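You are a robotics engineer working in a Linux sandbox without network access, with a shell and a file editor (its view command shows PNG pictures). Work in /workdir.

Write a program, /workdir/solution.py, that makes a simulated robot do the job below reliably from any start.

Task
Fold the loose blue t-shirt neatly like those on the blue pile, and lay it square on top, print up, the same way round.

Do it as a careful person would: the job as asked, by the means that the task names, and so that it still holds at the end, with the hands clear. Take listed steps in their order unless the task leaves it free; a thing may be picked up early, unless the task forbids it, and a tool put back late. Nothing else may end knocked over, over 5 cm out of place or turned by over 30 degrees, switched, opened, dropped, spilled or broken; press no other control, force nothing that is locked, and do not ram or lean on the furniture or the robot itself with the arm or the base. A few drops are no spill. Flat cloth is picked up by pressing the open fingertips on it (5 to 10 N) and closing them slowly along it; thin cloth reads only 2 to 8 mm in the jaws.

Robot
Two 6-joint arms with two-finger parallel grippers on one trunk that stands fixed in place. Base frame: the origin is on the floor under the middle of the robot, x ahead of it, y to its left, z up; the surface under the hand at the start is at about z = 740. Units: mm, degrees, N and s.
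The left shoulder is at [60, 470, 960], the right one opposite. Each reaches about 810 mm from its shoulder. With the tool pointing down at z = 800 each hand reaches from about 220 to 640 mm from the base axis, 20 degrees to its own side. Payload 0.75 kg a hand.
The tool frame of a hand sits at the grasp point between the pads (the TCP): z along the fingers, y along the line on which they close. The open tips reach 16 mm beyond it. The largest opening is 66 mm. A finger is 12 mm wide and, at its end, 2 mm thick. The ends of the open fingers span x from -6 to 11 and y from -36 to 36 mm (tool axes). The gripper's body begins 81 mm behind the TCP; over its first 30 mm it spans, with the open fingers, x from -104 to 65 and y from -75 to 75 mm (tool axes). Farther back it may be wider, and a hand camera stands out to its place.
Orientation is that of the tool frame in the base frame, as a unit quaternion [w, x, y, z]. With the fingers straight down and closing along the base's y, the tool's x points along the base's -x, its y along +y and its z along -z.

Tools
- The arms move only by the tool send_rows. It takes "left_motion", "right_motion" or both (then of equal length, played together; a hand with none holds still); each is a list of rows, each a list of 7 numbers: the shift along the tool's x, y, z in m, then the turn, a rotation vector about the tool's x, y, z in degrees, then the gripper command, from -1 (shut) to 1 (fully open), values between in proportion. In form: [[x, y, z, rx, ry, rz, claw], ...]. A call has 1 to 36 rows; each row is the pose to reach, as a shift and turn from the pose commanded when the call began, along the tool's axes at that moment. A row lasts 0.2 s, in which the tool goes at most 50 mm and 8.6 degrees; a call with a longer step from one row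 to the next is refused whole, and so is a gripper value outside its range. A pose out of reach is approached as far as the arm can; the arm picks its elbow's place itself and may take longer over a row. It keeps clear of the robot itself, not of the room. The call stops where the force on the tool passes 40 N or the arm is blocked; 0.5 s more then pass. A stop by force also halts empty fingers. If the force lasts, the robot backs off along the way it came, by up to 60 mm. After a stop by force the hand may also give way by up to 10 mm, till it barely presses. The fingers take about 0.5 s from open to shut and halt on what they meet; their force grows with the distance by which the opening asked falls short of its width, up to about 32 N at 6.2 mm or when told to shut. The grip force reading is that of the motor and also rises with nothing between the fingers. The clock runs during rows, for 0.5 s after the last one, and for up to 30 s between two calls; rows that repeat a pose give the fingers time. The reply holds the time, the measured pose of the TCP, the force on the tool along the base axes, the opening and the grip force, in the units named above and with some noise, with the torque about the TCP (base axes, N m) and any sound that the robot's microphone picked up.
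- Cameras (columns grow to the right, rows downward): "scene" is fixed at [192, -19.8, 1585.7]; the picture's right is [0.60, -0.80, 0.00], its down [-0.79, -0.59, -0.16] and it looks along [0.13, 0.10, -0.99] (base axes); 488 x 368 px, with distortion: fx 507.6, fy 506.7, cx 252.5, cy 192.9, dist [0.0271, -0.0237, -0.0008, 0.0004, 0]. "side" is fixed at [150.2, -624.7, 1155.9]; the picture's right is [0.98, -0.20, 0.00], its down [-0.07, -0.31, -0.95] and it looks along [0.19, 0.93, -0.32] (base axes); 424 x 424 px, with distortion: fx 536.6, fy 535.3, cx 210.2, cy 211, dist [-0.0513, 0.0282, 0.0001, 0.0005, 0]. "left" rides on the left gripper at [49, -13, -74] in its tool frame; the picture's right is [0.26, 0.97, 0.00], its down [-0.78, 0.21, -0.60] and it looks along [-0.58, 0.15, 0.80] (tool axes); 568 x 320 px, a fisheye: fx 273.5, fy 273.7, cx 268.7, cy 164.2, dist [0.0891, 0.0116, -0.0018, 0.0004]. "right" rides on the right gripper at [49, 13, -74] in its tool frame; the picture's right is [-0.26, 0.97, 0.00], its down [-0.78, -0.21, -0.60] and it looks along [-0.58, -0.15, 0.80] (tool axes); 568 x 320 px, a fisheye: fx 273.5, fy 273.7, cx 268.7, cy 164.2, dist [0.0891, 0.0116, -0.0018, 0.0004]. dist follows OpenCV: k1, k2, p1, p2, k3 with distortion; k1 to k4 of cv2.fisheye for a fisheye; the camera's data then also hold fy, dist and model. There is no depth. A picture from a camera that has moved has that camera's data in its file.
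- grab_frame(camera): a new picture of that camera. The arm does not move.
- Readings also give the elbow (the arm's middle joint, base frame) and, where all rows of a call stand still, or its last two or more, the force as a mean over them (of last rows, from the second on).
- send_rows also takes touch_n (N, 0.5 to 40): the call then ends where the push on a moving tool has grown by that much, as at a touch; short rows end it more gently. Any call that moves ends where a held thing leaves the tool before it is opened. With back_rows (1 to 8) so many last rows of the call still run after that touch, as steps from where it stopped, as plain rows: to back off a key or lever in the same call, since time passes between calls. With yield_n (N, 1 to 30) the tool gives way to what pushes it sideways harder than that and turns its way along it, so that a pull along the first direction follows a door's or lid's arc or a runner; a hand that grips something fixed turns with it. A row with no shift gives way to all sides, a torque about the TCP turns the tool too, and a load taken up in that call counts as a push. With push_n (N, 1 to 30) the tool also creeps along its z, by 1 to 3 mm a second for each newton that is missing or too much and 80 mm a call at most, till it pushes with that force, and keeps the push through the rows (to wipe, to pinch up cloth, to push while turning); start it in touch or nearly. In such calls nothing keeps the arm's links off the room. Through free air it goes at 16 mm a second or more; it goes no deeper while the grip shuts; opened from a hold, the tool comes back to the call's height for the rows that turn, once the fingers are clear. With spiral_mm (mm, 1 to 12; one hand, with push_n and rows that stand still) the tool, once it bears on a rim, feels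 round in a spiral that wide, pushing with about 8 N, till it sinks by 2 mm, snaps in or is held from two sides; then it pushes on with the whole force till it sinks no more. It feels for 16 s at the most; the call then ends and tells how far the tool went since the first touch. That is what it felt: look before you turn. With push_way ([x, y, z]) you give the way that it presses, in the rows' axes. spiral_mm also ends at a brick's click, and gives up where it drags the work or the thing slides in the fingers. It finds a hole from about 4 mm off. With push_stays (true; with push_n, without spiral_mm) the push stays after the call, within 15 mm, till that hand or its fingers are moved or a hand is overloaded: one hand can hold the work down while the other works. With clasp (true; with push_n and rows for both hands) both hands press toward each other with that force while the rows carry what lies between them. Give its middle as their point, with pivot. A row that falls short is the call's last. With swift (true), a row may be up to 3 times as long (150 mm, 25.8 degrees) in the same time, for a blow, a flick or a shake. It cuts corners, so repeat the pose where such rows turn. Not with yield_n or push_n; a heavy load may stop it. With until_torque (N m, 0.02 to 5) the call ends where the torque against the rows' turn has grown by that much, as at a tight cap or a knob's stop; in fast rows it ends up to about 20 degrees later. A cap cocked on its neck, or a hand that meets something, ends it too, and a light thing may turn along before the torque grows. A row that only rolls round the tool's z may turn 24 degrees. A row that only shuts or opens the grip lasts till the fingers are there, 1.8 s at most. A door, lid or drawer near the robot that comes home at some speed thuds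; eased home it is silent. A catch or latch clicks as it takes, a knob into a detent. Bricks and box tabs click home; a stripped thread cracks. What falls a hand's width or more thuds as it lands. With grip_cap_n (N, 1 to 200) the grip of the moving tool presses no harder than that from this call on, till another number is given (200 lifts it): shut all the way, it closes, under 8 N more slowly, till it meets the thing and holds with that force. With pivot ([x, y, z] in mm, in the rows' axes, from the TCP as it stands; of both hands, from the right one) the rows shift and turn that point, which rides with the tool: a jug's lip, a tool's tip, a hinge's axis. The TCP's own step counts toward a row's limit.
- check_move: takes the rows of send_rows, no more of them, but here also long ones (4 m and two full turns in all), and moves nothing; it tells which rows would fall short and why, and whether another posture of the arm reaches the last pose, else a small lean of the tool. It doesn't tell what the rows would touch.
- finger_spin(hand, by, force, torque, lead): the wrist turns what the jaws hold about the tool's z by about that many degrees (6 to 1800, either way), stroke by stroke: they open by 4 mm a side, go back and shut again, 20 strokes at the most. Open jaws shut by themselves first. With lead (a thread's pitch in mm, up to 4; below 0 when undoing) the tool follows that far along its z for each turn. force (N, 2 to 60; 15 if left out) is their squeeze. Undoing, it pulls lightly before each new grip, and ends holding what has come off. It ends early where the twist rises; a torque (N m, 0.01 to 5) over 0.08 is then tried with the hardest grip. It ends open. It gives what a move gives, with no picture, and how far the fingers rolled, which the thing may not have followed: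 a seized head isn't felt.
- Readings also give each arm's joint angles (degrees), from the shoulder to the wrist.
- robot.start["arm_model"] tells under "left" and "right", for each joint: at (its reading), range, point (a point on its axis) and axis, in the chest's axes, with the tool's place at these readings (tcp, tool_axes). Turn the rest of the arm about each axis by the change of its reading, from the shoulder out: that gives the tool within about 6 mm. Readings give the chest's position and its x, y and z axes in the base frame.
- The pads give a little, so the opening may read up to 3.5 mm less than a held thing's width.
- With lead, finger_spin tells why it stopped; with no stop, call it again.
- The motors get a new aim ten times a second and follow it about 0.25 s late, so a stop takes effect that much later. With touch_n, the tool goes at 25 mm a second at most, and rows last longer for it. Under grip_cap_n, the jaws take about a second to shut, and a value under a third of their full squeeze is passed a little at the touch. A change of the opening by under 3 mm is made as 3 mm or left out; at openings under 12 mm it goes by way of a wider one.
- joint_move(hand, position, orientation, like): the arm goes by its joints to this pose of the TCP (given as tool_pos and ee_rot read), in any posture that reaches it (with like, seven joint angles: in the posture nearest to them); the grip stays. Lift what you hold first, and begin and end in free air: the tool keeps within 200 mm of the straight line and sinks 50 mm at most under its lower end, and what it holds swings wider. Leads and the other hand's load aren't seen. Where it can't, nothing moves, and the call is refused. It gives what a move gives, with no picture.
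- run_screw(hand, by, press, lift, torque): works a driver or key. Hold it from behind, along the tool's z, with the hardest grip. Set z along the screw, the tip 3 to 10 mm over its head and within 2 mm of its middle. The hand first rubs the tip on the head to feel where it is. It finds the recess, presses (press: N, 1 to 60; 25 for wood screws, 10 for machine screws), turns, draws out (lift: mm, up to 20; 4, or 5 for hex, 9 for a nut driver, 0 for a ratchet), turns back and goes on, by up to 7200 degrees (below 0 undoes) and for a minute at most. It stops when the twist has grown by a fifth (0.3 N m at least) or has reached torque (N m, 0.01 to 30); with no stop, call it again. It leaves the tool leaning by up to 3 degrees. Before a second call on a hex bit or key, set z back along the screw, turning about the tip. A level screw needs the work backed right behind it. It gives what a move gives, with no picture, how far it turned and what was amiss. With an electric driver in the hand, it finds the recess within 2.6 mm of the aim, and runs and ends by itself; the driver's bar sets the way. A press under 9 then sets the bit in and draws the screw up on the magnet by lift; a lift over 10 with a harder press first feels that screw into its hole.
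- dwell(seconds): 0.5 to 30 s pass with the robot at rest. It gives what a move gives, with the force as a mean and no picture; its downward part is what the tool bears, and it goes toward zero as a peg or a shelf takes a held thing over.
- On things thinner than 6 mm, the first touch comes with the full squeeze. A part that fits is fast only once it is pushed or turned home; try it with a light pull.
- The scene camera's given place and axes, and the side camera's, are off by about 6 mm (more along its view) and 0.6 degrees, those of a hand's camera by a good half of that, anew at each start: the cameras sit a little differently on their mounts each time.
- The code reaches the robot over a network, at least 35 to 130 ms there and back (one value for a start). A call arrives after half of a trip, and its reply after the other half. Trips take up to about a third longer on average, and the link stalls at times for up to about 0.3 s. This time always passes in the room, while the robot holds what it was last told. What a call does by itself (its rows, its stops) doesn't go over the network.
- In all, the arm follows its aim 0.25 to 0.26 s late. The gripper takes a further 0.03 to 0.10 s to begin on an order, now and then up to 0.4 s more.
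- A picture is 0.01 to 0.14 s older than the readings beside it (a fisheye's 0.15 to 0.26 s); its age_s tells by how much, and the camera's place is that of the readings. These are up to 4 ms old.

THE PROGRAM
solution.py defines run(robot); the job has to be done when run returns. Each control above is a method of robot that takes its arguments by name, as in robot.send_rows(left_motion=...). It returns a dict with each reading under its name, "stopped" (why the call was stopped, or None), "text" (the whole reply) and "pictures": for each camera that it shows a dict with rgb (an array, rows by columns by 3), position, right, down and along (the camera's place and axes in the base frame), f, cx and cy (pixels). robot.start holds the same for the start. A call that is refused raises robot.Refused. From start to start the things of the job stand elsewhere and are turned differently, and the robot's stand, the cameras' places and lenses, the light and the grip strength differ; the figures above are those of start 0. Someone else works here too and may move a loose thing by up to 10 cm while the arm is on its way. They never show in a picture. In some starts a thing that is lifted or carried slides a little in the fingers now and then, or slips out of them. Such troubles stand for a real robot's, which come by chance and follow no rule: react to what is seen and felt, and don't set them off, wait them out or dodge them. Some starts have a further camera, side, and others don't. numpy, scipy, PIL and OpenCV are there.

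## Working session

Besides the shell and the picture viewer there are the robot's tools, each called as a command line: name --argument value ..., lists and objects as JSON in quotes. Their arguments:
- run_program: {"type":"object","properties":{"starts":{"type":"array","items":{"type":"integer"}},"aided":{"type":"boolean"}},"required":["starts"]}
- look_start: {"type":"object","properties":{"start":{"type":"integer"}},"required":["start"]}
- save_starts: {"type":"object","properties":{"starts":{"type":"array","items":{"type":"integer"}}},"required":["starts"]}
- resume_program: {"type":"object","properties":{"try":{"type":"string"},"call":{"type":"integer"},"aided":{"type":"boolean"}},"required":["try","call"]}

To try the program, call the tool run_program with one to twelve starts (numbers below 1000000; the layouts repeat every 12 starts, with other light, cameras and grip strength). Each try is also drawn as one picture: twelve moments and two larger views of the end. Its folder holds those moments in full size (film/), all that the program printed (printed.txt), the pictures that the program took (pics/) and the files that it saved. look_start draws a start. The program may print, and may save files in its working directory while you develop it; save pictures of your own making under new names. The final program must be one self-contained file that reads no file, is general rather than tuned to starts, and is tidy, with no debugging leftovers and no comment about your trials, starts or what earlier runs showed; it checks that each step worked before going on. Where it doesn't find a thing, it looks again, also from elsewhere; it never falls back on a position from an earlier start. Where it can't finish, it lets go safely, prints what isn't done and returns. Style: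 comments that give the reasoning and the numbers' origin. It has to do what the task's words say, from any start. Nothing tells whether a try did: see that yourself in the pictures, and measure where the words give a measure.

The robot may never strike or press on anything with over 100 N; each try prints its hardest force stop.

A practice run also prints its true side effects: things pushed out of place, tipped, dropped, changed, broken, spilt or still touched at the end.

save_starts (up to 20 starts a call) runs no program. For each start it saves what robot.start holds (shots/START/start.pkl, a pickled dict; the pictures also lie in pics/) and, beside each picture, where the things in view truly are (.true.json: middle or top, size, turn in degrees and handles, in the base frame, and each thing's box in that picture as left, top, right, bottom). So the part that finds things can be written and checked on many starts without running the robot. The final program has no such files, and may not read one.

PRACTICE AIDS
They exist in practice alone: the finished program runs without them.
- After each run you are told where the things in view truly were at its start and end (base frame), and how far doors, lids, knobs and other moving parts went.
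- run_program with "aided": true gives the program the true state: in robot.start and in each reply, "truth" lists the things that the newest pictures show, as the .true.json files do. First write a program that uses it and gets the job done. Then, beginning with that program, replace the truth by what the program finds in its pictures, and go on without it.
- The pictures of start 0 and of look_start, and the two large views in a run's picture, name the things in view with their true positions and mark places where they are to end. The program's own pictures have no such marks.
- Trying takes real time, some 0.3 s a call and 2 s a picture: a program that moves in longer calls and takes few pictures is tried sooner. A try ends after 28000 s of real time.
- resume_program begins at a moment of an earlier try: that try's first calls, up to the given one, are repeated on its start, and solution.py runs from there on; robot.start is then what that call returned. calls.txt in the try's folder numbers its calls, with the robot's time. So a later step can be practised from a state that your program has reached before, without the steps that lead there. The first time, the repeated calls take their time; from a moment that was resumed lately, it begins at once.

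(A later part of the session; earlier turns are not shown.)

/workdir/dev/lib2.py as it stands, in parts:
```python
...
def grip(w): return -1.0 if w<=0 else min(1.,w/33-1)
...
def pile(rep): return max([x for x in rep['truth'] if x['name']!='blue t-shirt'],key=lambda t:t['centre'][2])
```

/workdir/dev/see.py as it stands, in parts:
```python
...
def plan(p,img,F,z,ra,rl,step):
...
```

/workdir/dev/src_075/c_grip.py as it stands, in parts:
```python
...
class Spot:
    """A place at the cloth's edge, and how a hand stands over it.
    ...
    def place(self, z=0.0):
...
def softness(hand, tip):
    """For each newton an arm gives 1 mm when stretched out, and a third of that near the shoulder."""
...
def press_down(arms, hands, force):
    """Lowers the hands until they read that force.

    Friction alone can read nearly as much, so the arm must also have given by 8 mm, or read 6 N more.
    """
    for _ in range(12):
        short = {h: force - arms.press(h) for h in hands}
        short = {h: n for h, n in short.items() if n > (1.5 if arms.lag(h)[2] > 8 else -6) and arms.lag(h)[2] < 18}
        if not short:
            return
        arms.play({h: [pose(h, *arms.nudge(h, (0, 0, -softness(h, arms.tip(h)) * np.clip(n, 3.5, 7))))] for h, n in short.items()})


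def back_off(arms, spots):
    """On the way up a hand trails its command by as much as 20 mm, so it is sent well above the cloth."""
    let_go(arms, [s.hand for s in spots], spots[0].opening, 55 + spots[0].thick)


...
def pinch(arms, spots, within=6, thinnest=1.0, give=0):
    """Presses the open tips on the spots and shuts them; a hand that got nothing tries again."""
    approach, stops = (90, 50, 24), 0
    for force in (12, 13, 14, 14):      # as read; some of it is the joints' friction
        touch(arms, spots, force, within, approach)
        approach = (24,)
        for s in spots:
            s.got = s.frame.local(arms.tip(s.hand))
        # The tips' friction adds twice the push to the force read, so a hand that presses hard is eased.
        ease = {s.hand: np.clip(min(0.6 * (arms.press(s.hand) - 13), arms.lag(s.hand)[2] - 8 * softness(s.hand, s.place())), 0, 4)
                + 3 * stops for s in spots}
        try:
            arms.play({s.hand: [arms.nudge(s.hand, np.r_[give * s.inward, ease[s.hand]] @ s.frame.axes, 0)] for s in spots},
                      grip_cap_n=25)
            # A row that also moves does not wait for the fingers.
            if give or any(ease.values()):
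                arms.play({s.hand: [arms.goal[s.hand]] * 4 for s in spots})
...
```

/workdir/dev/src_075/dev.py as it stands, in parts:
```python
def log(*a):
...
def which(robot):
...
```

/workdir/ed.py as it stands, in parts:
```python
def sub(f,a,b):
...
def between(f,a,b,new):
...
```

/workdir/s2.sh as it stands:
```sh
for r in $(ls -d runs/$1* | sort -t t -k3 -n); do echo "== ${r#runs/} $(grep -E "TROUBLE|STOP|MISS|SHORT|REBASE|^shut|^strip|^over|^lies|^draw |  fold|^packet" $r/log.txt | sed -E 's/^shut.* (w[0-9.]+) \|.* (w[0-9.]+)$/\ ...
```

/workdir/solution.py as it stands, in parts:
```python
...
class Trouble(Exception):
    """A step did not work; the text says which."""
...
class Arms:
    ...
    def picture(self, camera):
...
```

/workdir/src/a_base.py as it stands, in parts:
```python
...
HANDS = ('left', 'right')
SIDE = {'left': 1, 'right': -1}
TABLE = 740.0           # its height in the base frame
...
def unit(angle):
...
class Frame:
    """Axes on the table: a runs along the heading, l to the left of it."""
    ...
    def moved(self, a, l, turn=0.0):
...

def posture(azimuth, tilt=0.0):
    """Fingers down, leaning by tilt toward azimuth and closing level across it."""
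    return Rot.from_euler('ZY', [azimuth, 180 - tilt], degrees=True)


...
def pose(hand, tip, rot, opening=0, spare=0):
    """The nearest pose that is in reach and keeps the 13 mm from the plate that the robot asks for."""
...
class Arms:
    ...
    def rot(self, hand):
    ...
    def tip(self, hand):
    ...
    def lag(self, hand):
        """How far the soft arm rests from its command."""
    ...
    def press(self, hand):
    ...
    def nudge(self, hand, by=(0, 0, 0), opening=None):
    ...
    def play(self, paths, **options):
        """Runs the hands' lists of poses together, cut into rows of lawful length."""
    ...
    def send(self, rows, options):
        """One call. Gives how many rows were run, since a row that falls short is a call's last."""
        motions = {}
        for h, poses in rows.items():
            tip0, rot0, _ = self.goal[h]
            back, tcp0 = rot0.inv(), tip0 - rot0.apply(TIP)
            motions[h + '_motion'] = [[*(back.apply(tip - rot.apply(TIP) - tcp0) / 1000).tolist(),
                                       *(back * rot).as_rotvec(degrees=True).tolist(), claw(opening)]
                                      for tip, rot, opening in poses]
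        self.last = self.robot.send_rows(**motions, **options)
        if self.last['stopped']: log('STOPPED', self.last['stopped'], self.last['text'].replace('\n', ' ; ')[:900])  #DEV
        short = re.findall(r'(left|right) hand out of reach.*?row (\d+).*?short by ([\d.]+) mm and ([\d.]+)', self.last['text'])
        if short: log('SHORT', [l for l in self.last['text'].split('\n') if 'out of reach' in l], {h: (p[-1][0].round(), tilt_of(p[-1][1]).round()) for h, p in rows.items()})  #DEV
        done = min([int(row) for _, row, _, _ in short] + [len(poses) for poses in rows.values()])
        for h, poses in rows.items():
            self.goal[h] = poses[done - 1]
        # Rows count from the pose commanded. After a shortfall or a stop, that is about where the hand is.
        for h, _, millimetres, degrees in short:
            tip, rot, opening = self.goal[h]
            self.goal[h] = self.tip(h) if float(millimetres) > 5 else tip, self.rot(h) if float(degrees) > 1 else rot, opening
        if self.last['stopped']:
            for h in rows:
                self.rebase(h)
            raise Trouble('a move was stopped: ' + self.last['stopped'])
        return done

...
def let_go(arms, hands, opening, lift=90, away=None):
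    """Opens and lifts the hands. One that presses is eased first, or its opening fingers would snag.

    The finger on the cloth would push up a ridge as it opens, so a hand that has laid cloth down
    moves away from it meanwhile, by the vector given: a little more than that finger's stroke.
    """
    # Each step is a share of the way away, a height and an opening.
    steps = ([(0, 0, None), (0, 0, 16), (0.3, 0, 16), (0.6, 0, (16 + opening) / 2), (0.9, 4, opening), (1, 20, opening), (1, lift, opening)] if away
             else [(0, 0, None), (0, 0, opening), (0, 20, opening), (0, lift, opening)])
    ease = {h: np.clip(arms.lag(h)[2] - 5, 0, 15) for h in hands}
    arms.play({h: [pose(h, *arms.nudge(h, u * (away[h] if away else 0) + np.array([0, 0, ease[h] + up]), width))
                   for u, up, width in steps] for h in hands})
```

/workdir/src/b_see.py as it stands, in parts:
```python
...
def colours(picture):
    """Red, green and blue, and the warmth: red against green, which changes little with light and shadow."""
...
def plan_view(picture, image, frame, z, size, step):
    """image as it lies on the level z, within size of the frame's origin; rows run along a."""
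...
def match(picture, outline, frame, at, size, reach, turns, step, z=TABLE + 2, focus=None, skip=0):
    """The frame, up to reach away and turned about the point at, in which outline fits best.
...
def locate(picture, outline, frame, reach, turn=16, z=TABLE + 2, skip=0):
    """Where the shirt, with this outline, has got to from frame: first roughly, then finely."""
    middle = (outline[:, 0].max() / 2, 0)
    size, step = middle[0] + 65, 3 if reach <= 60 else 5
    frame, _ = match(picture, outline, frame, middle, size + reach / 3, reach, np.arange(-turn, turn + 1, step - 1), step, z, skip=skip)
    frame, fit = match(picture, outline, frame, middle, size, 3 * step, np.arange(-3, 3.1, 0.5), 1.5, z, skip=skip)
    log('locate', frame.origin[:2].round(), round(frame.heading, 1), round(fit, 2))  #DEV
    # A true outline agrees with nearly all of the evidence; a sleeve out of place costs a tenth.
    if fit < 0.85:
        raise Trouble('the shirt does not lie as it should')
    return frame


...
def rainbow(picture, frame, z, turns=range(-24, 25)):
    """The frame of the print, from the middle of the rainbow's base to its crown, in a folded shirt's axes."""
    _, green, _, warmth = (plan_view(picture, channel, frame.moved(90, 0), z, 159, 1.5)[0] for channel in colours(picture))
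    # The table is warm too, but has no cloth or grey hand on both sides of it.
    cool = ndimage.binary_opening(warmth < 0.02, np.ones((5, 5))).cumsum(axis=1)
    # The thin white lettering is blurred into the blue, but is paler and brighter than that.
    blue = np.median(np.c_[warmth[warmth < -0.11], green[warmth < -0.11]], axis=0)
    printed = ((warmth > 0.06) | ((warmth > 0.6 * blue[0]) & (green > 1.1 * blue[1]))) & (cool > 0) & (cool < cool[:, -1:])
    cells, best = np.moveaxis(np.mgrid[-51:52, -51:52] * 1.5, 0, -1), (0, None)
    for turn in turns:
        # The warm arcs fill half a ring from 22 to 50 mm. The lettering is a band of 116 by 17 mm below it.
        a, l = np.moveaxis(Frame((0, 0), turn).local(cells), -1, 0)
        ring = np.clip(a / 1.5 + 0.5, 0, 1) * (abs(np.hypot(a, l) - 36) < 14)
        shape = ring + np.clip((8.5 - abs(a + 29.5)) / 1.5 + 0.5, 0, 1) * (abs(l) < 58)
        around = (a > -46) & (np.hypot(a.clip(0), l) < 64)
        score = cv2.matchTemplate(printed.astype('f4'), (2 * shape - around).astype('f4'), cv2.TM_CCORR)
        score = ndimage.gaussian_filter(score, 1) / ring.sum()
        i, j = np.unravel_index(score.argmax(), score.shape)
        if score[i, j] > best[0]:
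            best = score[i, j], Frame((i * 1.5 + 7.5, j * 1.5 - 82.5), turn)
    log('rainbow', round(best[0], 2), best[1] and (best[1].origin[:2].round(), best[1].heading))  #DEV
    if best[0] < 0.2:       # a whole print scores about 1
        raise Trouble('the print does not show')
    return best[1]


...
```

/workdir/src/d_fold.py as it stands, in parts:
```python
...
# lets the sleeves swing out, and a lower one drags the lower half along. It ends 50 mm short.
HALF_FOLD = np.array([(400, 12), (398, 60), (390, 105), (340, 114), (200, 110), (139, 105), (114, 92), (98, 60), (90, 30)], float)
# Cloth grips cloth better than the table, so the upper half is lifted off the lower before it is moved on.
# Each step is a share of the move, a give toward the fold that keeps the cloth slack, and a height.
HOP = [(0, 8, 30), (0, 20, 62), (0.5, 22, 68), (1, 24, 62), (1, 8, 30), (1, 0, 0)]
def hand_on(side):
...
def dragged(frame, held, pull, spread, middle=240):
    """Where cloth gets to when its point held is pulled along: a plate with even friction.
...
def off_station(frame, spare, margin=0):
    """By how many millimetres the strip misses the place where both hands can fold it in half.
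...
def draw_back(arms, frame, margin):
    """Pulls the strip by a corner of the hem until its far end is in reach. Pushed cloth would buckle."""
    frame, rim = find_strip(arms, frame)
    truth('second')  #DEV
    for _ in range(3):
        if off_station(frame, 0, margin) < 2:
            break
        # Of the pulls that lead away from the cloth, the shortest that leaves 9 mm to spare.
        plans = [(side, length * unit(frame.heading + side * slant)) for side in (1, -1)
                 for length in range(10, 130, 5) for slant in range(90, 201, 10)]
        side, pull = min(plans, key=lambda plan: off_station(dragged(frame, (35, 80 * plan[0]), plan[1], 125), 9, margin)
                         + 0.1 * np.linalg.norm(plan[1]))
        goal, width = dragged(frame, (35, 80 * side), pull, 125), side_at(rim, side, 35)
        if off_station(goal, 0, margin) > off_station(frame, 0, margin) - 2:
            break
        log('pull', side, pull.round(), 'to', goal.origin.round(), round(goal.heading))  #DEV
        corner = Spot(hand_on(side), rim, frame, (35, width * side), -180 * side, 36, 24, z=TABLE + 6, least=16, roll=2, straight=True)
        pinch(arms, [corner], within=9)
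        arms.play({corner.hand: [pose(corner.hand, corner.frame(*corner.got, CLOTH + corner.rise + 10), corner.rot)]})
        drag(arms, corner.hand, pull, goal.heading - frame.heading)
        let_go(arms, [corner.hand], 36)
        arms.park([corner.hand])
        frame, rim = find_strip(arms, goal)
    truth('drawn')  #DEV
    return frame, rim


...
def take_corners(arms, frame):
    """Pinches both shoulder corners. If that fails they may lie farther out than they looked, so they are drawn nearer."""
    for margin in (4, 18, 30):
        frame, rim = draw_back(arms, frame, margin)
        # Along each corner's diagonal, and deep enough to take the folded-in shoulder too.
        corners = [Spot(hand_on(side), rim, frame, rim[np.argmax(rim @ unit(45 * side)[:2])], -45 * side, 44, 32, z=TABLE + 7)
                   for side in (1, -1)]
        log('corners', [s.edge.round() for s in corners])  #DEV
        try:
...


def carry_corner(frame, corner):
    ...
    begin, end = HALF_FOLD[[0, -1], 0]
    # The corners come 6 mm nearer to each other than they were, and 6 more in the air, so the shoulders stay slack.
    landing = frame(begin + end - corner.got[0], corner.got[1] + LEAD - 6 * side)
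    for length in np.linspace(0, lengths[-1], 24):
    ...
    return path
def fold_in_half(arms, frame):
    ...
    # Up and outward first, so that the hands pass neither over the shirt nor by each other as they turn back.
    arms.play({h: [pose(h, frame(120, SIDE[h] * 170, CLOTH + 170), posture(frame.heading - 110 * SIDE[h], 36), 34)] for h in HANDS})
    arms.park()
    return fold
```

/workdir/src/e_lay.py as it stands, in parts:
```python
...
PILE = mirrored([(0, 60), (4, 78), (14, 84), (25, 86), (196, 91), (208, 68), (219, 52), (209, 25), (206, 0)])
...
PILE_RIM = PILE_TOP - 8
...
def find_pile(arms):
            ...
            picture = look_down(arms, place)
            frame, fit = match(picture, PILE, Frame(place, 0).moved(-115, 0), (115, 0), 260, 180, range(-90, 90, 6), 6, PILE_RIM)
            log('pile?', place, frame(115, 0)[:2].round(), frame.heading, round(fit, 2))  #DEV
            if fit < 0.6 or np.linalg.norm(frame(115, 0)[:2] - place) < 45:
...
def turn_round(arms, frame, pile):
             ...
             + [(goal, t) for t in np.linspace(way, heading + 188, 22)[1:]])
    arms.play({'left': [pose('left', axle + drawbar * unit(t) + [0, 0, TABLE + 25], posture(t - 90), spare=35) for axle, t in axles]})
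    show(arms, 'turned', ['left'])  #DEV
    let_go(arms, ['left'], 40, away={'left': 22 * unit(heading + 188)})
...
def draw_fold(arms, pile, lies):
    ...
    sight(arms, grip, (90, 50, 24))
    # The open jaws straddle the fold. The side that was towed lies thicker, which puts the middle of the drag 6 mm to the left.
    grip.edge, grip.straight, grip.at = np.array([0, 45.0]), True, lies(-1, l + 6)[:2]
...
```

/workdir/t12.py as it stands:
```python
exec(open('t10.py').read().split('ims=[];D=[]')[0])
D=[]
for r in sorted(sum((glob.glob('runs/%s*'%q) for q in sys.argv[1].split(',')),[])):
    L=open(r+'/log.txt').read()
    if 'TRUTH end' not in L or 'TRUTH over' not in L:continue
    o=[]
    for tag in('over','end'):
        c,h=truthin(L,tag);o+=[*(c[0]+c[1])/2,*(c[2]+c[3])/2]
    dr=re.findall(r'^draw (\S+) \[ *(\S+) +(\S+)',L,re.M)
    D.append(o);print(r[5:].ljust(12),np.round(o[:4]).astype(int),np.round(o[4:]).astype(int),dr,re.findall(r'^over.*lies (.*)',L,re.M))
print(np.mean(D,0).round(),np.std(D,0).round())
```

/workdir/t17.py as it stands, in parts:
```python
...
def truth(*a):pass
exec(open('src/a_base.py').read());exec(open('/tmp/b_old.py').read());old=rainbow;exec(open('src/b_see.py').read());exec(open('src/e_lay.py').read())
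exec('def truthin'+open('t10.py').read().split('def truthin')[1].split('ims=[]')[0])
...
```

```bash
cd /workdir && cat > /tmp/e.py <<'EOF'
from ed import *
sub('a_base.py','''        short = re.findall(r'(left|right) hand out of reach.*?row (\\d+).*?short by ([\\d.]+) mm and ([\\d.]+)', self.last['text'])
''','''        short = SHORTFALL.findall(self.last['text'])
''')
sub('a_base.py','''

def posture(''','''SHORTFALL = re.compile(r'(left|right) hand out of reach.*?row (\\d+).*?short by ([\\d.]+) mm and ([\\d.]+)')


def posture(''')
sub('a_base.py','''            self.goal[h] = self.tip(h) if float(millimetres) > 5 else tip, self.rot(h) if float(degrees) > 1 else rot, opening
''','''            self.goal[h] = (self.tip(h) if float(millimetres) > 5 else tip,
                            self.rot(h) if float(degrees) > 1 else rot, opening)
''')
between('a_base.py','    steps = ([(0, 0, None)','    ease = {h:','''    if away:
        steps = [(0, 0, 16), (0.3, 0, 16), (0.6, 0, (16 + opening) / 2), (0.9, 4, opening)]
    else:
        steps, away = [(0, 0, opening)], dict.fromkeys(hands, 0)
    steps = [(0, 0, None), *steps, (1, 20, opening), (1, lift, opening)]
''')
sub('a_base.py','u * (away[h] if away else 0) +','u * away[h] +')
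sub('b_see.py','''    frame, _ = match(picture, outline, frame, middle, size + reach / 3, reach, np.arange(-turn, turn + 1, step - 1), step, z, skip=skip)
''','''    turns = np.arange(-turn, turn + 1, step - 1)
    frame, _ = match(picture, outline, frame, middle, size + reach / 3, reach, turns, step, z, skip=skip)
''')
sub('c_grip.py','''        arms.play({h: [pose(h, *arms.nudge(h, (0, 0, -softness(h, arms.tip(h)) * np.clip(n, 3.5, 7))))] for h, n in short.items()})''','''        arms.play({h: [pose(h, *arms.nudge(h, (0, 0, -softness(h, arms.tip(h)) * np.clip(n, 3.5, 7))))]
                   for h, n in short.items()})''')
between('c_grip.py',"        # The tips' friction adds twice","        try:",'''        ease = {s.hand: easing(arms, s.hand) + 3 * stops for s in spots}
''')
sub('c_grip.py','def back_off(','''def easing(arms, hand):
    """How far to raise a pressing hand before it shuts: the tips' friction adds twice the push to the force read."""
    given = arms.lag(hand)[2] - 8 * softness(hand, arms.tip(hand))
    return np.clip(min(0.6 * (arms.press(hand) - 13), given), 0, 4)


def back_off(''')
sub('d_fold.py','(139, 105), (114, 92)','(139, 105),\n                      (114, 92)')
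sub('d_fold.py','''-180 * side, 36, 24, z=TABLE + 6''','''-180 * side, 36, 24,
                      z=TABLE + 6''')
sub('d_fold.py','''        corners = [Spot(hand_on(side), rim, frame, rim[np.argmax(rim @ unit(45 * side)[:2])], -45 * side, 44, 32, z=TABLE + 7)
                   for side in (1, -1)]''','''        corners = [Spot(hand_on(side), rim, frame, rim[np.argmax(rim @ unit(45 * side)[:2])], -45 * side, 44, 32,
                        z=TABLE + 7) for side in (1, -1)]''')
sub('d_fold.py','''posture(frame.heading - 110 * SIDE[h], 36), 34)] for h in HANDS})''','''posture(frame.heading - 110 * SIDE[h], 36), 34)]
               for h in HANDS})''')
sub('e_lay.py','''            frame, fit = match(picture, PILE, Frame(place, 0).moved(-115, 0), (115, 0), 260, 180, range(-90, 90, 6), 6, PILE_RIM)
''','''            guess = Frame(place, 0).moved(-115, 0)
            frame, fit = match(picture, PILE, guess, (115, 0), 260, 180, range(-90, 90, 6), 6, PILE_RIM)
''')
sub('e_lay.py','''posture(t - 90), spare=35) for axle, t in axles]})''','''posture(t - 90), spare=35)
                        for axle, t in axles]})''')
sub('e_lay.py','''    # The open jaws straddle the fold. The side that was towed lies thicker, which puts the middle of the drag 6 mm to the left.''','''    # The jaws straddle the fold. The towed side lies thicker, which puts the middle of the drag 6 mm to the left.''')
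EOF
python /tmp/e.py; python mk.py final; awk 'length>120 {print NR": "length": "$0}' solution.py; sed -n '1,60p;505,600p' solution.py
```

```text
312: 121:     return cv2.fillPoly(np.zeros((cells, cells), 'u1'), [np.round(corners[:, ::-1] * 16).astype('i4')], 1, cv2.LINE_8, 4)
376: 123:     _, green, _, warmth = (plan_view(picture, channel, frame.moved(90, 0), z, 159, 1.5)[0] for channel in colours(picture))
381: 123:     printed = ((warmth > 0.06) | ((warmth > 0.6 * blue[0]) & (green > 1.1 * blue[1]))) & (cool > 0) & (cool < cool[:, -1:])
440: 121:     arms.play({'left': [pose('left', tip + (40, -40, -30), posture(80 + heading, -37), 66), pose('left', tip, rot, 66)]})
499: 125:         return [pose(self.hand, self.place(self.top + self.rise + up + self.thick * (up > 20)) - self.lag, rot, self.opening)
596: 124:             arms.play({s.hand: [arms.nudge(s.hand, np.r_[give * s.inward, ease[s.hand]] @ s.frame.axes, 0)] for s in spots},
775: 121:         side, pull = min(plans, key=lambda plan: off_station(dragged(frame, (35, 80 * plan[0]), plan[1], 125), 9, margin)
821: 123:     """Pinches both shoulder corners. If that fails they may lie farther out than they looked, so they are drawn nearer."""
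846: 125:         tip = (1 - u) * corner.frame(*corner.got, corner.rise) + u * landing + [0, -6 * side * np.sin(u * np.pi), CLOTH + up]
866: 124:         arms.play({h: [pose(h, *arms.nudge(h, np.array([give - u * by, -u * off, up]) @ frame.axes)) for u, give, up in HOP]
949: 122:     # 315 mm from the pile's axis the swinging hand clears it; from 410 to 560 mm out it clears the plate and is in reach.
996: 122:     # The hand stays high to the last, so that the shirt bears lightly on the pile, and sets it down at its own thickness.
1037: 124:     """Where the pile is in the pictures from above it, by its near end, which still shows; and how the shirt lies on it."""
1064: 124:     arms.play({'left': [pose('left', grip.frame(*(grip.got + u * (pull[:2] + (8, 0))), grip.top + grip.rise + 14), grip.rot)
"""Folds the loose t-shirt like those on the pile, and lays it square on top of them.

The shirt lies face down with its hem toward the robot. Each side is turned in by its cuff, and
both hands lay the collar end over the hem, which brings the print up. Only the left hand reaches
the pile, and a folded shirt falls open if one hand lifts it. So that hand tows it: first round on
the table, to head like the pile, then up onto the pile, and last square with the pile's edges.

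Cloth is only ever pulled, since it buckles when pushed. Lengths are in mm, angles in degrees.
"""
import re

import cv2
import numpy as np
from scipy import ndimage
from scipy.spatial.transform import Rotation as Rot

HANDS = ('left', 'right')
SIDE = {'left': 1, 'right': -1}
TABLE = 740.0           # its height in the base frame
CLOTH = TABLE + 4       # top of the flat shirt: two layers of 2 mm


class Trouble(Exception):
    """A step did not work; the text says which."""


# ---------------------------------------------------------------- geometry

def unit(angle):
    return np.array([np.cos(np.radians(angle)), np.sin(np.radians(angle)), 0.0])


def bearing(v):
    return float(np.degrees(np.arctan2(v[1], v[0])))


class Frame:
    """Axes on the table: a runs along the heading, l to the left of it."""

    def __init__(self, origin, heading):
        self.origin = np.array([origin[0], origin[1], 0.0])
        self.heading = float(heading)
        self.axes = np.array([unit(heading), unit(heading + 90), [0, 0, 1]])

    def __call__(self, a, l, z=0.0):
        return self.origin + np.stack(np.broadcast_arrays(a, l, z), -1) @ self.axes

    def local(self, points):
        return (np.asarray(points)[..., :2] - self.origin[:2]) @ self.axes[:2, :2].T

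    def moved(self, a, l, turn=0.0):
        return Frame(self(a, l), self.heading + turn)

    def shifted(self, by):
        return Frame(self.origin[:2] + by[:2], self.heading)


# -------------------------------------------------------------------- arms

SHOULDER = {h: np.array([60.0, 470.0 * SIDE[h], 960.0]) for h in HANDS}
                           range(-12, 13, 2), 1, z=self.z + self.rise, focus=40)
        shift = frame(*self.edge) - self.frame(*self.edge)
        if self.straight:
            inward = self.inward @ self.frame.axes[:2]
            shift = inward * (inward @ shift)
        if fit < 0.7:
            raise Trouble('the cloth is not where it was seen')
        self.frame = self.frame.shifted(shift)
        return np.linalg.norm(shift)


def sight(arms, spot, approach):
    """Hovers over the spot until its place, as this hand reads it, has settled."""
    for _ in range(3):
        arms.play({spot.hand: spot.above(approach)})
        if spot.look(arms) < 14:
            break
        approach = approach[-1:]
    return spot.frame(*spot.edge)


def softness(hand, tip):
    """For each newton an arm gives 1 mm when stretched out, and a third of that near the shoulder."""
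    return np.clip(np.linalg.norm((tip - SHOULDER[hand])[:2]) / 520, 0.3, 1.1)


def press_down(arms, hands, force):
    """Lowers the hands until they read that force.

    Friction alone can read nearly as much, so the arm must also have given by 8 mm, or read 6 N more.
    """
    for _ in range(12):
        short = {h: force - arms.press(h) for h in hands}
        short = {h: n for h, n in short.items() if n > (1.5 if arms.lag(h)[2] > 8 else -6) and arms.lag(h)[2] < 18}
        if not short:
            return
        arms.play({h: [pose(h, *arms.nudge(h, (0, 0, -softness(h, arms.tip(h)) * np.clip(n, 3.5, 7))))]
                   for h, n in short.items()})


def easing(arms, hand):
    """How far to raise a pressing hand before it shuts: the tips' friction adds twice the push to the force read."""
    given = arms.lag(hand)[2] - 8 * softness(hand, arms.tip(hand))
    return np.clip(min(0.6 * (arms.press(hand) - 13), given), 0, 4)


def back_off(arms, spots):
    """On the way up a hand trails its command by as much as 20 mm, so it is sent well above the cloth."""
    let_go(arms, [s.hand for s in spots], spots[0].opening, 55 + spots[0].thick)


def touch(arms, spots, force, within, approach):
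    """Sets the open tips on the spots, by the hands' cameras.

    The camera looks at a slant, so a wrong height puts the cloth in a wrong place. The look from
    above is therefore checked by one taken in touch, where the height is known.
    """
    arms.play({s.hand: s.above(approach) for s in spots})
    for s in spots:
        if s.look(arms) > 30:       # nearly as far as one look searches
            sight(arms, s, approach[-1:])
        # Pressing makes the tips skid about 2 mm away from the shoulder.
        s.lag = arms.lag(s.hand) * [1, 1, 0] + 2 * unit(bearing(s.place() - SHOULDER[s.hand]))
    for slack in (1, 1.3, 2, 3):
        arms.play({s.hand: s.above((22, 12, 3, -7 * softness(s.hand, s.place()))) for s in spots})
        press_down(arms, [s.hand for s in spots], force)
        again = []
        for s in spots:
            s.rise, s.lag = arms.tip(s.hand)[2] - s.top, arms.lag(s.hand) * [1, 1, 0]
            if not s.thick:
                s.look(arms)
            miss = (s.above([0])[0][0] - arms.goal[s.hand][0])[:2]
            if np.linalg.norm(miss) > within * slack:
                again.append(s)
        spots = again
        if not spots:
            return
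        back_off(arms, spots)
    raise Trouble('the cloth could not be aimed at')


def pinch(arms, spots, within=6, thinnest=1.0, give=0):
    """Presses the open tips on the spots and shuts them; a hand that got nothing tries again."""
    approach, stops = (90, 50, 24), 0
    for force in (12, 13, 14, 14):      # as read; some of it is the joints' friction
        touch(arms, spots, force, within, approach)
        approach = (24,)
        for s in spots:
            s.got = s.frame.local(arms.tip(s.hand))
        ease = {s.hand: easing(arms, s.hand) + 3 * stops for s in spots}
        try:
            arms.play({s.hand: [arms.nudge(s.hand, np.r_[give * s.inward, ease[s.hand]] @ s.frame.axes, 0)] for s in spots},
                      grip_cap_n=25)
            # A row that also moves does not wait for the fingers.
            if give or any(ease.values()):
                arms.play({s.hand: [arms.goal[s.hand]] * 4 for s in spots})
```

```bash
cd /workdir && cat > /tmp/e.py <<'EOF'
from ed import *
sub('b_see.py','''    return cv2.fillPoly(np.zeros((cells, cells), 'u1'), [np.round(corners[:, ::-1] * 16).astype('i4')], 1, cv2.LINE_8, 4)''','''    sixteenths = np.round(corners[:, ::-1] * 16).astype('i4')
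    return cv2.fillPoly(np.zeros((cells, cells), 'u1'), [sixteenths], 1, cv2.LINE_8, 4)''')
sub('b_see.py','''    _, green, _, warmth = (plan_view(picture, channel, frame.moved(90, 0), z, 159, 1.5)[0] for channel in colours(picture))
''','''    green, warmth = (plan_view(picture, image, frame.moved(90, 0), z, 159, 1.5)[0] for image in colours(picture)[1::2])
''')
between('b_see.py','''    blue = np.median(np.c_''','''    cells, best = np.moveaxis''','''    cloth = warmth < -0.11
    letters = (warmth > 0.6 * np.median(warmth[cloth])) & (green > 1.1 * np.median(green[cloth]))
    printed = ((warmth > 0.06) | letters) & (cool > 0) & (cool < cool[:, -1:])
''')
sub('b_see.py','''posture(80 + heading, -37), 66), pose('left', tip, rot, 66)]})''','''posture(80 + heading, -37), 66),
                        pose('left', tip, rot, 66)]})''')
sub('c_grip.py','''        return [pose(self.hand, self.place(self.top + self.rise + up + self.thick * (up > 20)) - self.lag, rot, self.opening)
                for up in heights]''','''        levels = [self.top + self.rise + up + self.thick * (up > 20) for up in heights]
        return [pose(self.hand, self.place(z) - self.lag, rot, self.opening) for z in levels]''')
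sub('c_grip.py',''' @ s.frame.axes, 0)] for s in spots},
                      grip_cap_n=25)''',''' @ s.frame.axes, 0)]
                       for s in spots}, grip_cap_n=25)''')
sub('c_grip.py','''    """Presses the open tips on the spots and shuts them; a hand that got nothing tries again."""''','''    """Presses the open tips on the spots and shuts them; a hand that got nothing tries again.

    The tips are set within so many millimetres of their places, and move inward by give as they shut.
    """''')
sub('d_fold.py','''        side, pull = min(plans, key=lambda plan: off_station(dragged(frame, (35, 80 * plan[0]), plan[1], 125), 9, margin)
                         + 0.1 * np.linalg.norm(plan[1]))''','''        side, pull = min(plans, key=lambda plan: 0.1 * np.linalg.norm(plan[1])
                         + off_station(dragged(frame, (35, 80 * plan[0]), plan[1], 125), 9, margin))''')
sub('d_fold.py','''    """Pinches both shoulder corners. If that fails they may lie farther out than they looked, so they are drawn nearer."""''','''    """Pinches both shoulder corners. If that fails they may lie farther out than they look, and are drawn nearer."""''')
sub('d_fold.py','''        tip = (1 - u) * corner.frame(*corner.got, corner.rise) + u * landing + [0, -6''','''        tip = (1 - u) * taken + u * landing + [0, -6''')
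sub('d_fold.py','''    # The corners come 6 mm nearer to each other than they were, and 6 more in the air, so the shoulders stay slack.
''','''    taken = corner.frame(*corner.got, corner.rise)
    # Each corner lands 6 mm farther in than it was, and flies 6 more inside, so that the shoulders stay slack.
''')
sub('d_fold.py''',''' @ frame.axes)) for u, give, up in HOP]
                   for h, by''',''' @ frame.axes))
                       for u, give, up in HOP] for h, by''')
sub('e_lay.py','''    # 315 mm from the pile's axis the swinging hand clears it; from 410 to 560 mm out it clears the plate and is in reach.''','''    # 315 mm from the pile's axis, the swinging hand clears it. From 410 to 560 mm out, it is off the plate and in reach.'''.replace('From 410 to 560 mm out, it is off the plate and in reach.','From 410 to 560 mm out it is off the plate, in reach.'))
sub('e_lay.py','''    # The hand stays high to the last, so that the shirt bears lightly on the pile, and sets it down at its own thickness.''','''    # The hand stays high to the last, so that the shirt bears lightly on the pile. It ends a shirt's thickness up.''')
sub('e_lay.py','''    """Where the pile is in the pictures from above it, by its near end, which still shows; and how the shirt lies on it."""''','''    """Where the pile is in pictures from above it, by its near end, which is bare; and how the shirt lies on it."""''')
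sub('e_lay.py','''    arms.play({'left': [pose('left', grip.frame(*(grip.got + u * (pull[:2] + (8, 0))), grip.top + grip.rise + 14), grip.rot)
                        for u in np.linspace(0, 1, 6)]})''','''    way = grip.got + np.linspace(0, pull[:2] + (8, 0), 6)
    arms.play({'left': [pose('left', grip.frame(a, l, grip.top + grip.rise + 14), grip.rot) for a, l in way]})''')
EOF
python /tmp/e.py; python mk.py final; awk 'length>120 {print NR": "length": "$0}' solution.py
cat > src/x9.py <<'EOF'
_run,_locate=run,locate
def run(robot):
    k=which(robot);state=[0]
    def broken(picture,outline,frame,reach,*a,**kw):
        if k in(58,59) and reach>=120 and picture.get('model')!='fisheye':
            state[0]+=1
            if state[0] in ({1,3,6} if k==58 else {2,5,7}):log('FORCED',state[0]);raise Trouble('forced')
        return _locate(picture,outline,frame,reach,*a,**kw)
    globals()['locate']=broken
    _run(robot)
EOF
python mk.py x9; python - <<'EOF'
import re,builtins,ast
src=open('/workdir/solution.py').read();t=ast.parse(src)
names={n.id for n in ast.walk(t) if isinstance(n,ast.Name) and isinstance(n.ctx,ast.Load)}
defs={n.id for n in ast.walk(t) if isinstance(n,ast.Name) and isinstance(n.ctx,ast.Store)}|{n.name for n in ast.walk(t) if isinstance(n,(ast.FunctionDef,ast.ClassDef,ast.ExceptHandler))}|{n.arg for n in ast.walk(t) if isinstance(n,ast.arg)}|{'re','cv2','np','ndimage','Rot'}
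print(names-defs-set(dir(builtins)));print({n.name for n in t.body if isinstance(n,ast.FunctionDef)}-names)
EOF
```

```text
set()
{'check'}
```

run_program --starts '[58,59,51,55,64,66]' --aided true

```text
start 58: the program ran to its end; ended at 248 s after 172 calls; force stops 0; side effects: none; picture: runs/076_start58/film.png
truly, at the start (base frame, mm): blue t-shirt middle [460.0, 68.0, 742.0], its own corners (two of the hem, then the upper outer ends) [[231.0, -102.0, 742.0], [226.0, 231.0, 742.0], [569.0, 321.0, 742.0], [579.0, -183.0, 743.0]], the middle of its top edge [663.0, 71.0, 742.0], 100% lying open; folded blue t-shirt middle [371.0, 412.0, 792.0], turned -70.0 degrees; folded blue t-shirt middle [382.0, 411.0, 771.0], turned -68.0 degrees; folded blue t-shirt middle [374.0, 416.0, 750.0], turned -71.0 degrees
truly, at the end (base frame, mm): blue t-shirt middle [353.0, 418.0, 815.0], its own corners (two of the hem, then the upper outer ends) [[414.0, 514.0, 808.0], [472.0, 394.0, 809.0], [372.0, 455.0, 817.0], [354.0, 439.0, 807.0]], the middle of its top edge [452.0, 464.0, 810.0], 28% lying open; folded blue t-shirt middle [368.0, 420.0, 792.0], turned -66.0 degrees; folded blue t-shirt middle [382.0, 412.0, 771.0], turned -68.0 degrees; folded blue t-shirt middle [375.0, 416.0, 750.0], turned -71.0 degrees

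start 59: the program ran to its end; ended at 198 s after 122 calls; force stops 0; side effects: none; picture: runs/076_start59/film.png
truly, at the start (base frame, mm): blue t-shirt middle [437.0, 20.0, 742.0], its own corners (two of the hem, then the upper outer ends) [[199.0, -137.0, 742.0], [213.0, 196.0, 742.0], [563.0, 267.0, 743.0], [541.0, -237.0, 743.0]], the middle of its top edge [640.0, 11.0, 742.0], 100% lying open; folded blue t-shirt middle [344.0, 496.0, 792.0], turned -64.0 degrees; folded blue t-shirt middle [354.0, 495.0, 771.0], turned -63.0 degrees; folded blue t-shirt middle [346.0, 497.0, 750.0], turned -66.0 degrees
truly, at the end (base frame, mm): blue t-shirt middle [330.0, 501.0, 815.0], its own corners (two of the hem, then the upper outer ends) [[369.0, 598.0, 808.0], [444.0, 492.0, 808.0], [353.0, 544.0, 822.0], [319.0, 527.0, 807.0]], the middle of its top edge [430.0, 548.0, 804.0], 28% lying open; folded blue t-shirt middle [338.0, 507.0, 792.0], turned -59.0 degrees; folded blue t-shirt middle [353.0, 495.0, 771.0], turned -63.0 degrees; folded blue t-shirt middle [346.0, 497.0, 750.0], turned -66.0 degrees

start 51: the program ran to its end; ended at 175 s after 123 calls; force stops 0; side effects: none; picture: runs/076_start51/film.png
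truly, at the start (base frame, mm): blue t-shirt middle [438.0, 29.0, 742.0], its own corners (two of the hem, then the upper outer ends) [[197.0, -123.0, 742.0], [217.0, 209.0, 742.0], [569.0, 273.0, 743.0], [537.0, -230.0, 743.0]], the middle of its top edge [641.0, 16.0, 742.0], 100% lying open
truly, at the end (base frame, mm): blue t-shirt middle [369.0, 513.0, 815.0], its own corners (two of the hem, then the upper outer ends) [[487.0, 540.0, 809.0], [434.0, 411.0, 808.0], [413.0, 520.0, 818.0], [390.0, 520.0, 807.0]], the middle of its top edge [458.0, 469.0, 816.0], 27% lying open; folded blue t-shirt middle [379.0, 516.0, 792.0], turned -109.0 degrees; folded blue t-shirt middle [382.0, 501.0, 771.0], turned -113.0 degrees; folded blue t-shirt middle [378.0, 510.0, 750.0], turned -116.0 degrees

start 55: the program ran to its end; ended at 175 s after 120 calls; force stops 0; side effects: none; picture: runs/076_start55/film.png
truly, at the start (base frame, mm): blue t-shirt middle [430.0, 40.0, 742.0], its own corners (two of the hem, then the upper outer ends) [[189.0, -111.0, 742.0], [210.0, 221.0, 742.0], [561.0, 285.0, 743.0], [528.0, -219.0, 743.0]], the middle of its top edge [633.0, 28.0, 742.0], 100% lying open; folded blue t-shirt middle [377.0, 409.0, 792.0], turned -80.0 degrees; folded blue t-shirt middle [389.0, 415.0, 771.0], turned -79.0 degrees; folded blue t-shirt middle [382.0, 419.0, 750.0], turned -82.0 degrees
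truly, at the end (base frame, mm): blue t-shirt middle [369.0, 426.0, 815.0], its own corners (two of the hem, then the upper outer ends) [[437.0, 522.0, 808.0], [484.0, 394.0, 808.0], [372.0, 473.0, 818.0], [375.0, 437.0, 807.0]], the middle of its top edge [473.0, 447.0, 810.0], 27% lying open; folded blue t-shirt middle [374.0, 420.0, 792.0], turned -75.0 degrees; folded blue t-shirt middle [389.0, 415.0, 771.0], turned -79.0 degrees; folded blue t-shirt middle [382.0, 419.0, 750.0], turned -82.0 degrees

start 64: the program ran to its end; ended at 183 s after 129 calls; force stops 0; side effects: none; picture: runs/076_start64/film.png
truly, at the start (base frame, mm): blue t-shirt middle [451.0, 41.0, 742.0], its own corners (two of the hem, then the upper outer ends) [[212.0, -115.0, 742.0], [228.0, 218.0, 742.0], [578.0, 287.0, 743.0], [554.0, -217.0, 743.0]], the middle of its top edge [654.0, 31.0, 742.0], 100% lying open; folded blue t-shirt middle [339.0, 468.0, 792.0], turned -106.0 degrees; folded blue t-shirt middle [347.0, 460.0, 771.0], turned -105.0 degrees
truly, at the end (base frame, mm): blue t-shirt middle [330.0, 472.0, 814.0], its own corners (two of the hem, then the upper outer ends) [[438.0, 501.0, 808.0], [396.0, 367.0, 806.0], [366.0, 482.0, 817.0], [347.0, 485.0, 807.0]], the middle of its top edge [432.0, 437.0, 811.0], 29% lying open; folded blue t-shirt middle [341.0, 478.0, 792.0], turned -103.0 degrees; folded blue t-shirt middle [348.0, 460.0, 771.0], turned -105.0 degrees; folded blue t-shirt middle [343.0, 468.0, 750.0], turned -107.0 degrees

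start 66: the program ran to its end; ended at 181 s after 125 calls; force stops 0; side effects: none; picture: runs/076_start66/film.png
truly, at the start (base frame, mm): blue t-shirt middle [444.0, -66.0, 742.0], its own corners (two of the hem, then the upper outer ends) [[216.0, -238.0, 742.0], [209.0, 95.0, 742.0], [553.0, 189.0, 743.0], [565.0, -316.0, 743.0]], the middle of its top edge [647.0, -62.0, 742.0], 100% lying open; folded blue t-shirt middle [398.0, 495.0, 792.0], turned -70.0 degrees; folded blue t-shirt middle [409.0, 496.0, 771.0], turned -69.0 degrees
truly, at the end (base frame, mm): blue t-shirt middle [390.0, 497.0, 815.0], its own corners (two of the hem, then the upper outer ends) [[448.0, 607.0, 808.0], [499.0, 483.0, 808.0], [409.0, 514.0, 807.0], [433.0, 488.0, 817.0]], the middle of its top edge [485.0, 539.0, 819.0], 27% lying open; folded blue t-shirt middle [394.0, 504.0, 792.0], turned -66.0 degrees; folded blue t-shirt middle [409.0, 496.0, 771.0], turned -69.0 degrees; folded blue t-shirt middle [402.0, 501.0, 750.0], turned -72.0 degrees
```

```bash
cd /workdir && sh s2.sh 076; python t12.py 076; python h4.py 076; python e2.py 076 6; cat runs/076*/printed.txt; grep -h -A3 FORCED runs/076*/log.txt | cut -c1-150
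```

```text
== 076_start51 w2.5;w3.4;W[184, 182, 186, 183, 185] ;w2.5;W[182, 185, 189, 184, 185] ;w3.4,w3.1;f240,239 h 48;f222,225 h 58;P[226 206];P[226 206];w5.9;P[225 207];w9.3;over [66 -0] 2;draw -5 [-66 0 0];w6.5;lies [-2 1] -4 [ 5 13 14 8];
== 076_start55 w3.2;w3.2;W[193, 191, 190, 184, 184] ;w2.5;W[188, 191, 190, 183, 182] ;w1.8,w3.2;f247,241 h 44;f228,223 h 64;P[230 207];P[229 207];w3.6;P[221 208];w9.4;over [58 9] -4;draw 0 [-58 -6 0];w3.6;lies [-0 0] 2 [4 9 9 3];
== 076_start58 w2.2;TROUBLE fold_first_side the shirt was moved;w2.5;w2.2;TROUBLE fold_second_side the shirt was moved;w2.5;W[193, 191, 189, 186, 187] ;w3.2;W[187, 192, 188, 183, 186] ;w2.9,w2.9;f245,247 h 54;f239,239 h 64;P[227 209];P[228 210];w4.0;P[230 202];w9.7;over [52 12] -3;draw -10 [-51 -12 0];w4.0;lies [-5 -7] 4 [13 13 7 7];
== 076_start59 w3.4;w2.4;W[174, 178, 178, 182, 188] ;w4.6;W[174, 179, 179, 183, 187] ;w2.2,w3.8;f239,241 h 42;f220,221 h 64;P[232 213];P[232 206];w3.2;P[230 208];w10.2;over [54 9] -3;draw 0 [-54 -6 0];SHORT ["left hand out of reach, approached as far as the arm can: row 8 (row 8: the arm would meet the robot's body; short by 7.0 ;w3.8;lies [-5 -0] -2 [ 1 7 10 8];
== 076_start64 w2.5;w2.2;W[188, 188, 188, 184, 189] ;w3.6;W[183, 186, 189, 187, 192] ;w3.2,w2.9;f235,240 h 39;f218,219 h 64;P[229 209];P[229 209];w3.6;P[225 206];w9.4;over [53 4] 0;draw -10 [-53 -6 0];w5.0;SHORT ["left hand out of reach, approached as far as the arm can: row 3 (row 3: the arm would meet the robot's body; short by 5.0 ;SHORT ["left hand out of reach, approached as far as the arm can: row 1 (row 1: the arm would meet the robot's body; short by 7.0 ;SHORT ["left hand out of reach, approached as far as the arm can: row 1 (row 1: the arm would meet the robot's body; short by 25.0;SHORT ["left hand out of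 reach, approached as far as the arm can: row 1 (row 1: the arm would meet the robot's body; short by 32.0;lies [-3 -2] -3 [ 3 13 15 9];
== 076_start66 w2.8;w2.2;W[184, 186, 187, 183, 188] ;w3.1;W[184, 188, 190, 187, 189] ;w2.5,w3.1;f240,241 h 44;f220,220 h 63;P[232 203];P[231 203];w3.6;P[227 206];w8.1;over [59 10] 0;draw -15 [-59 -12 0];w3.6;lies [-6 -8] 3 [14 11 2 9];
076_start51  [ 71   2 261   2] [  8  -1 209 -10] [('-5', '-66.', '0.')] ['[66. -0.] 2']
076_start55  [ 74  11 260  -2] [ 12  -1 213  15] [('0', '-58.', '-6.')] ['[58.  9.] -4']
076_start58  [ 57  10 250   8] [  0  -4 198   0] [('-10', '-51.', '-12.')] ['[52. 12.] -3']
076_start59  [ 68   5 259  -8] [  8  -1 202 -15] [('0', '-54.', '-6.')] ['[54.  9.] -3']
076_start64  [ 59   1 252  -2] [  5  -3 203 -22] [('-10', '-53.', '-6.')] ['[53.  4.] 0']
076_start66  [ 72   7 259  10] [ 13  -8 210  -4] [('-15', '-59.', '-12.')] ['[59. 10.] 0']
[ 67.   6. 257.   1.   8.  -3. 206.  -6.] [ 7.  4.  4.  6.  4.  3.  5. 12.]
076_start51  [-15 -15  -5  -7] [193 199 186 187] [15 14 10  0] ['[12.  6.]']
076_start55  [-31 -31 -20 -15] [202 202 189 184] [15 15 12  8] ['[-1.  4.]']
076_start58  [-13 -11   5   5] [192 194 191 195] [18 17 16 12] ['[-5.  8.]']
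076_start59  [-12 -14  -6  -8] [172 181 190 191] [32 31 14 22] ['[ 7. nan]']
076_start64  [-2 -3 11  8] [193 198 199 192] [20 18 11 13] ['[-1.  0.]']
076_start66  [-13 -19  -2 -10] [188 193 188 194] [20 19 15  8] ['[ 4. -2.]']
[-14. -16.  -3.  -4. 190. 195. 191. 191.  20.  19.  13.  11.] [ 9.  9. 10.  8.  9.  7.  4.  4.  6.  5.  2.  7.]
076_start51 drag [ 0. 12.] 5 corners [[1, -91], [15, 89], [203, -104], [214, 83]] yaw -5 hem [[209, 58], [201, -81]] neck [204. -19.] top 840
076_start55 drag [-0. 11.] 5 corners [[16, -91], [8, 89], [221, -77], [204, 106]] yaw 3 hem [[202, 82], [214, -54]] neck [217.   0.] top 838
076_start58 drag [1. 9.] 4 corners [[0, -92], [0, 85], [200, -97], [197, 98]] yaw 0 hem [[195, 67], [199, -66]] neck [209.   6.] top 843
076_start59 drag [ 1. 13.] 5 corners [[-2, -89], [18, 87], [194, -111], [210, 80]] yaw -6 hem [[188, 62], [198, -67]] neck [214. -12.] top 848
076_start64 drag [-0. 10.] 3 corners [[-4, -98], [15, 93], [192, -118], [215, 73]] yaw -6 hem [[204, 44], [193, -96]] neck [212. -19.] top 842
076_start66 drag [ 0. 10.] 4 corners [[10, -99], [17, 83], [212, -101], [209, 92]] yaw -2 hem [[206, 72], [202, -62]] neck [212.  -5.] top 852
FORCED 1
locate [202.  76.] 2.0 1.0
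  look left [ 19. -14.] 6 0.81 lag [ 3. -3.  5.] tilt 0.0 az 28.0 rise 0
down t 16.4 | l [526. 308. 731.] e[-1. -2. 10.] F[-16.   5.  18.] w34.6
--
FORCED 3
locate [206.  73.] 3.5 0.99
locate [204.  73.] 4.5 1.0
first [96. 89. 81.]
--
FORCED 6
locate [190.  69.] -6.0 0.98
strip [190.  63.] -5.1 len 440.0 w [187, 192, 188, 183, 186] off 0.0
MARK drawn 14
--
FORCED 2
locate [209.  32.] -1.5 0.97
locate [210.  31.] -2.5 0.99
first [98. 97. 89.]
--
FORCED 5
locate [414.  23.] 176.7 0.95
packet [414.  23.] 176.6650395283403 [232. 213.]
MARK half 12
--
FORCED 7
locate [395. 148.] 34.0 0.97
packet [397. 150.] 34.0 [230. 208.]
MARK round 15
```

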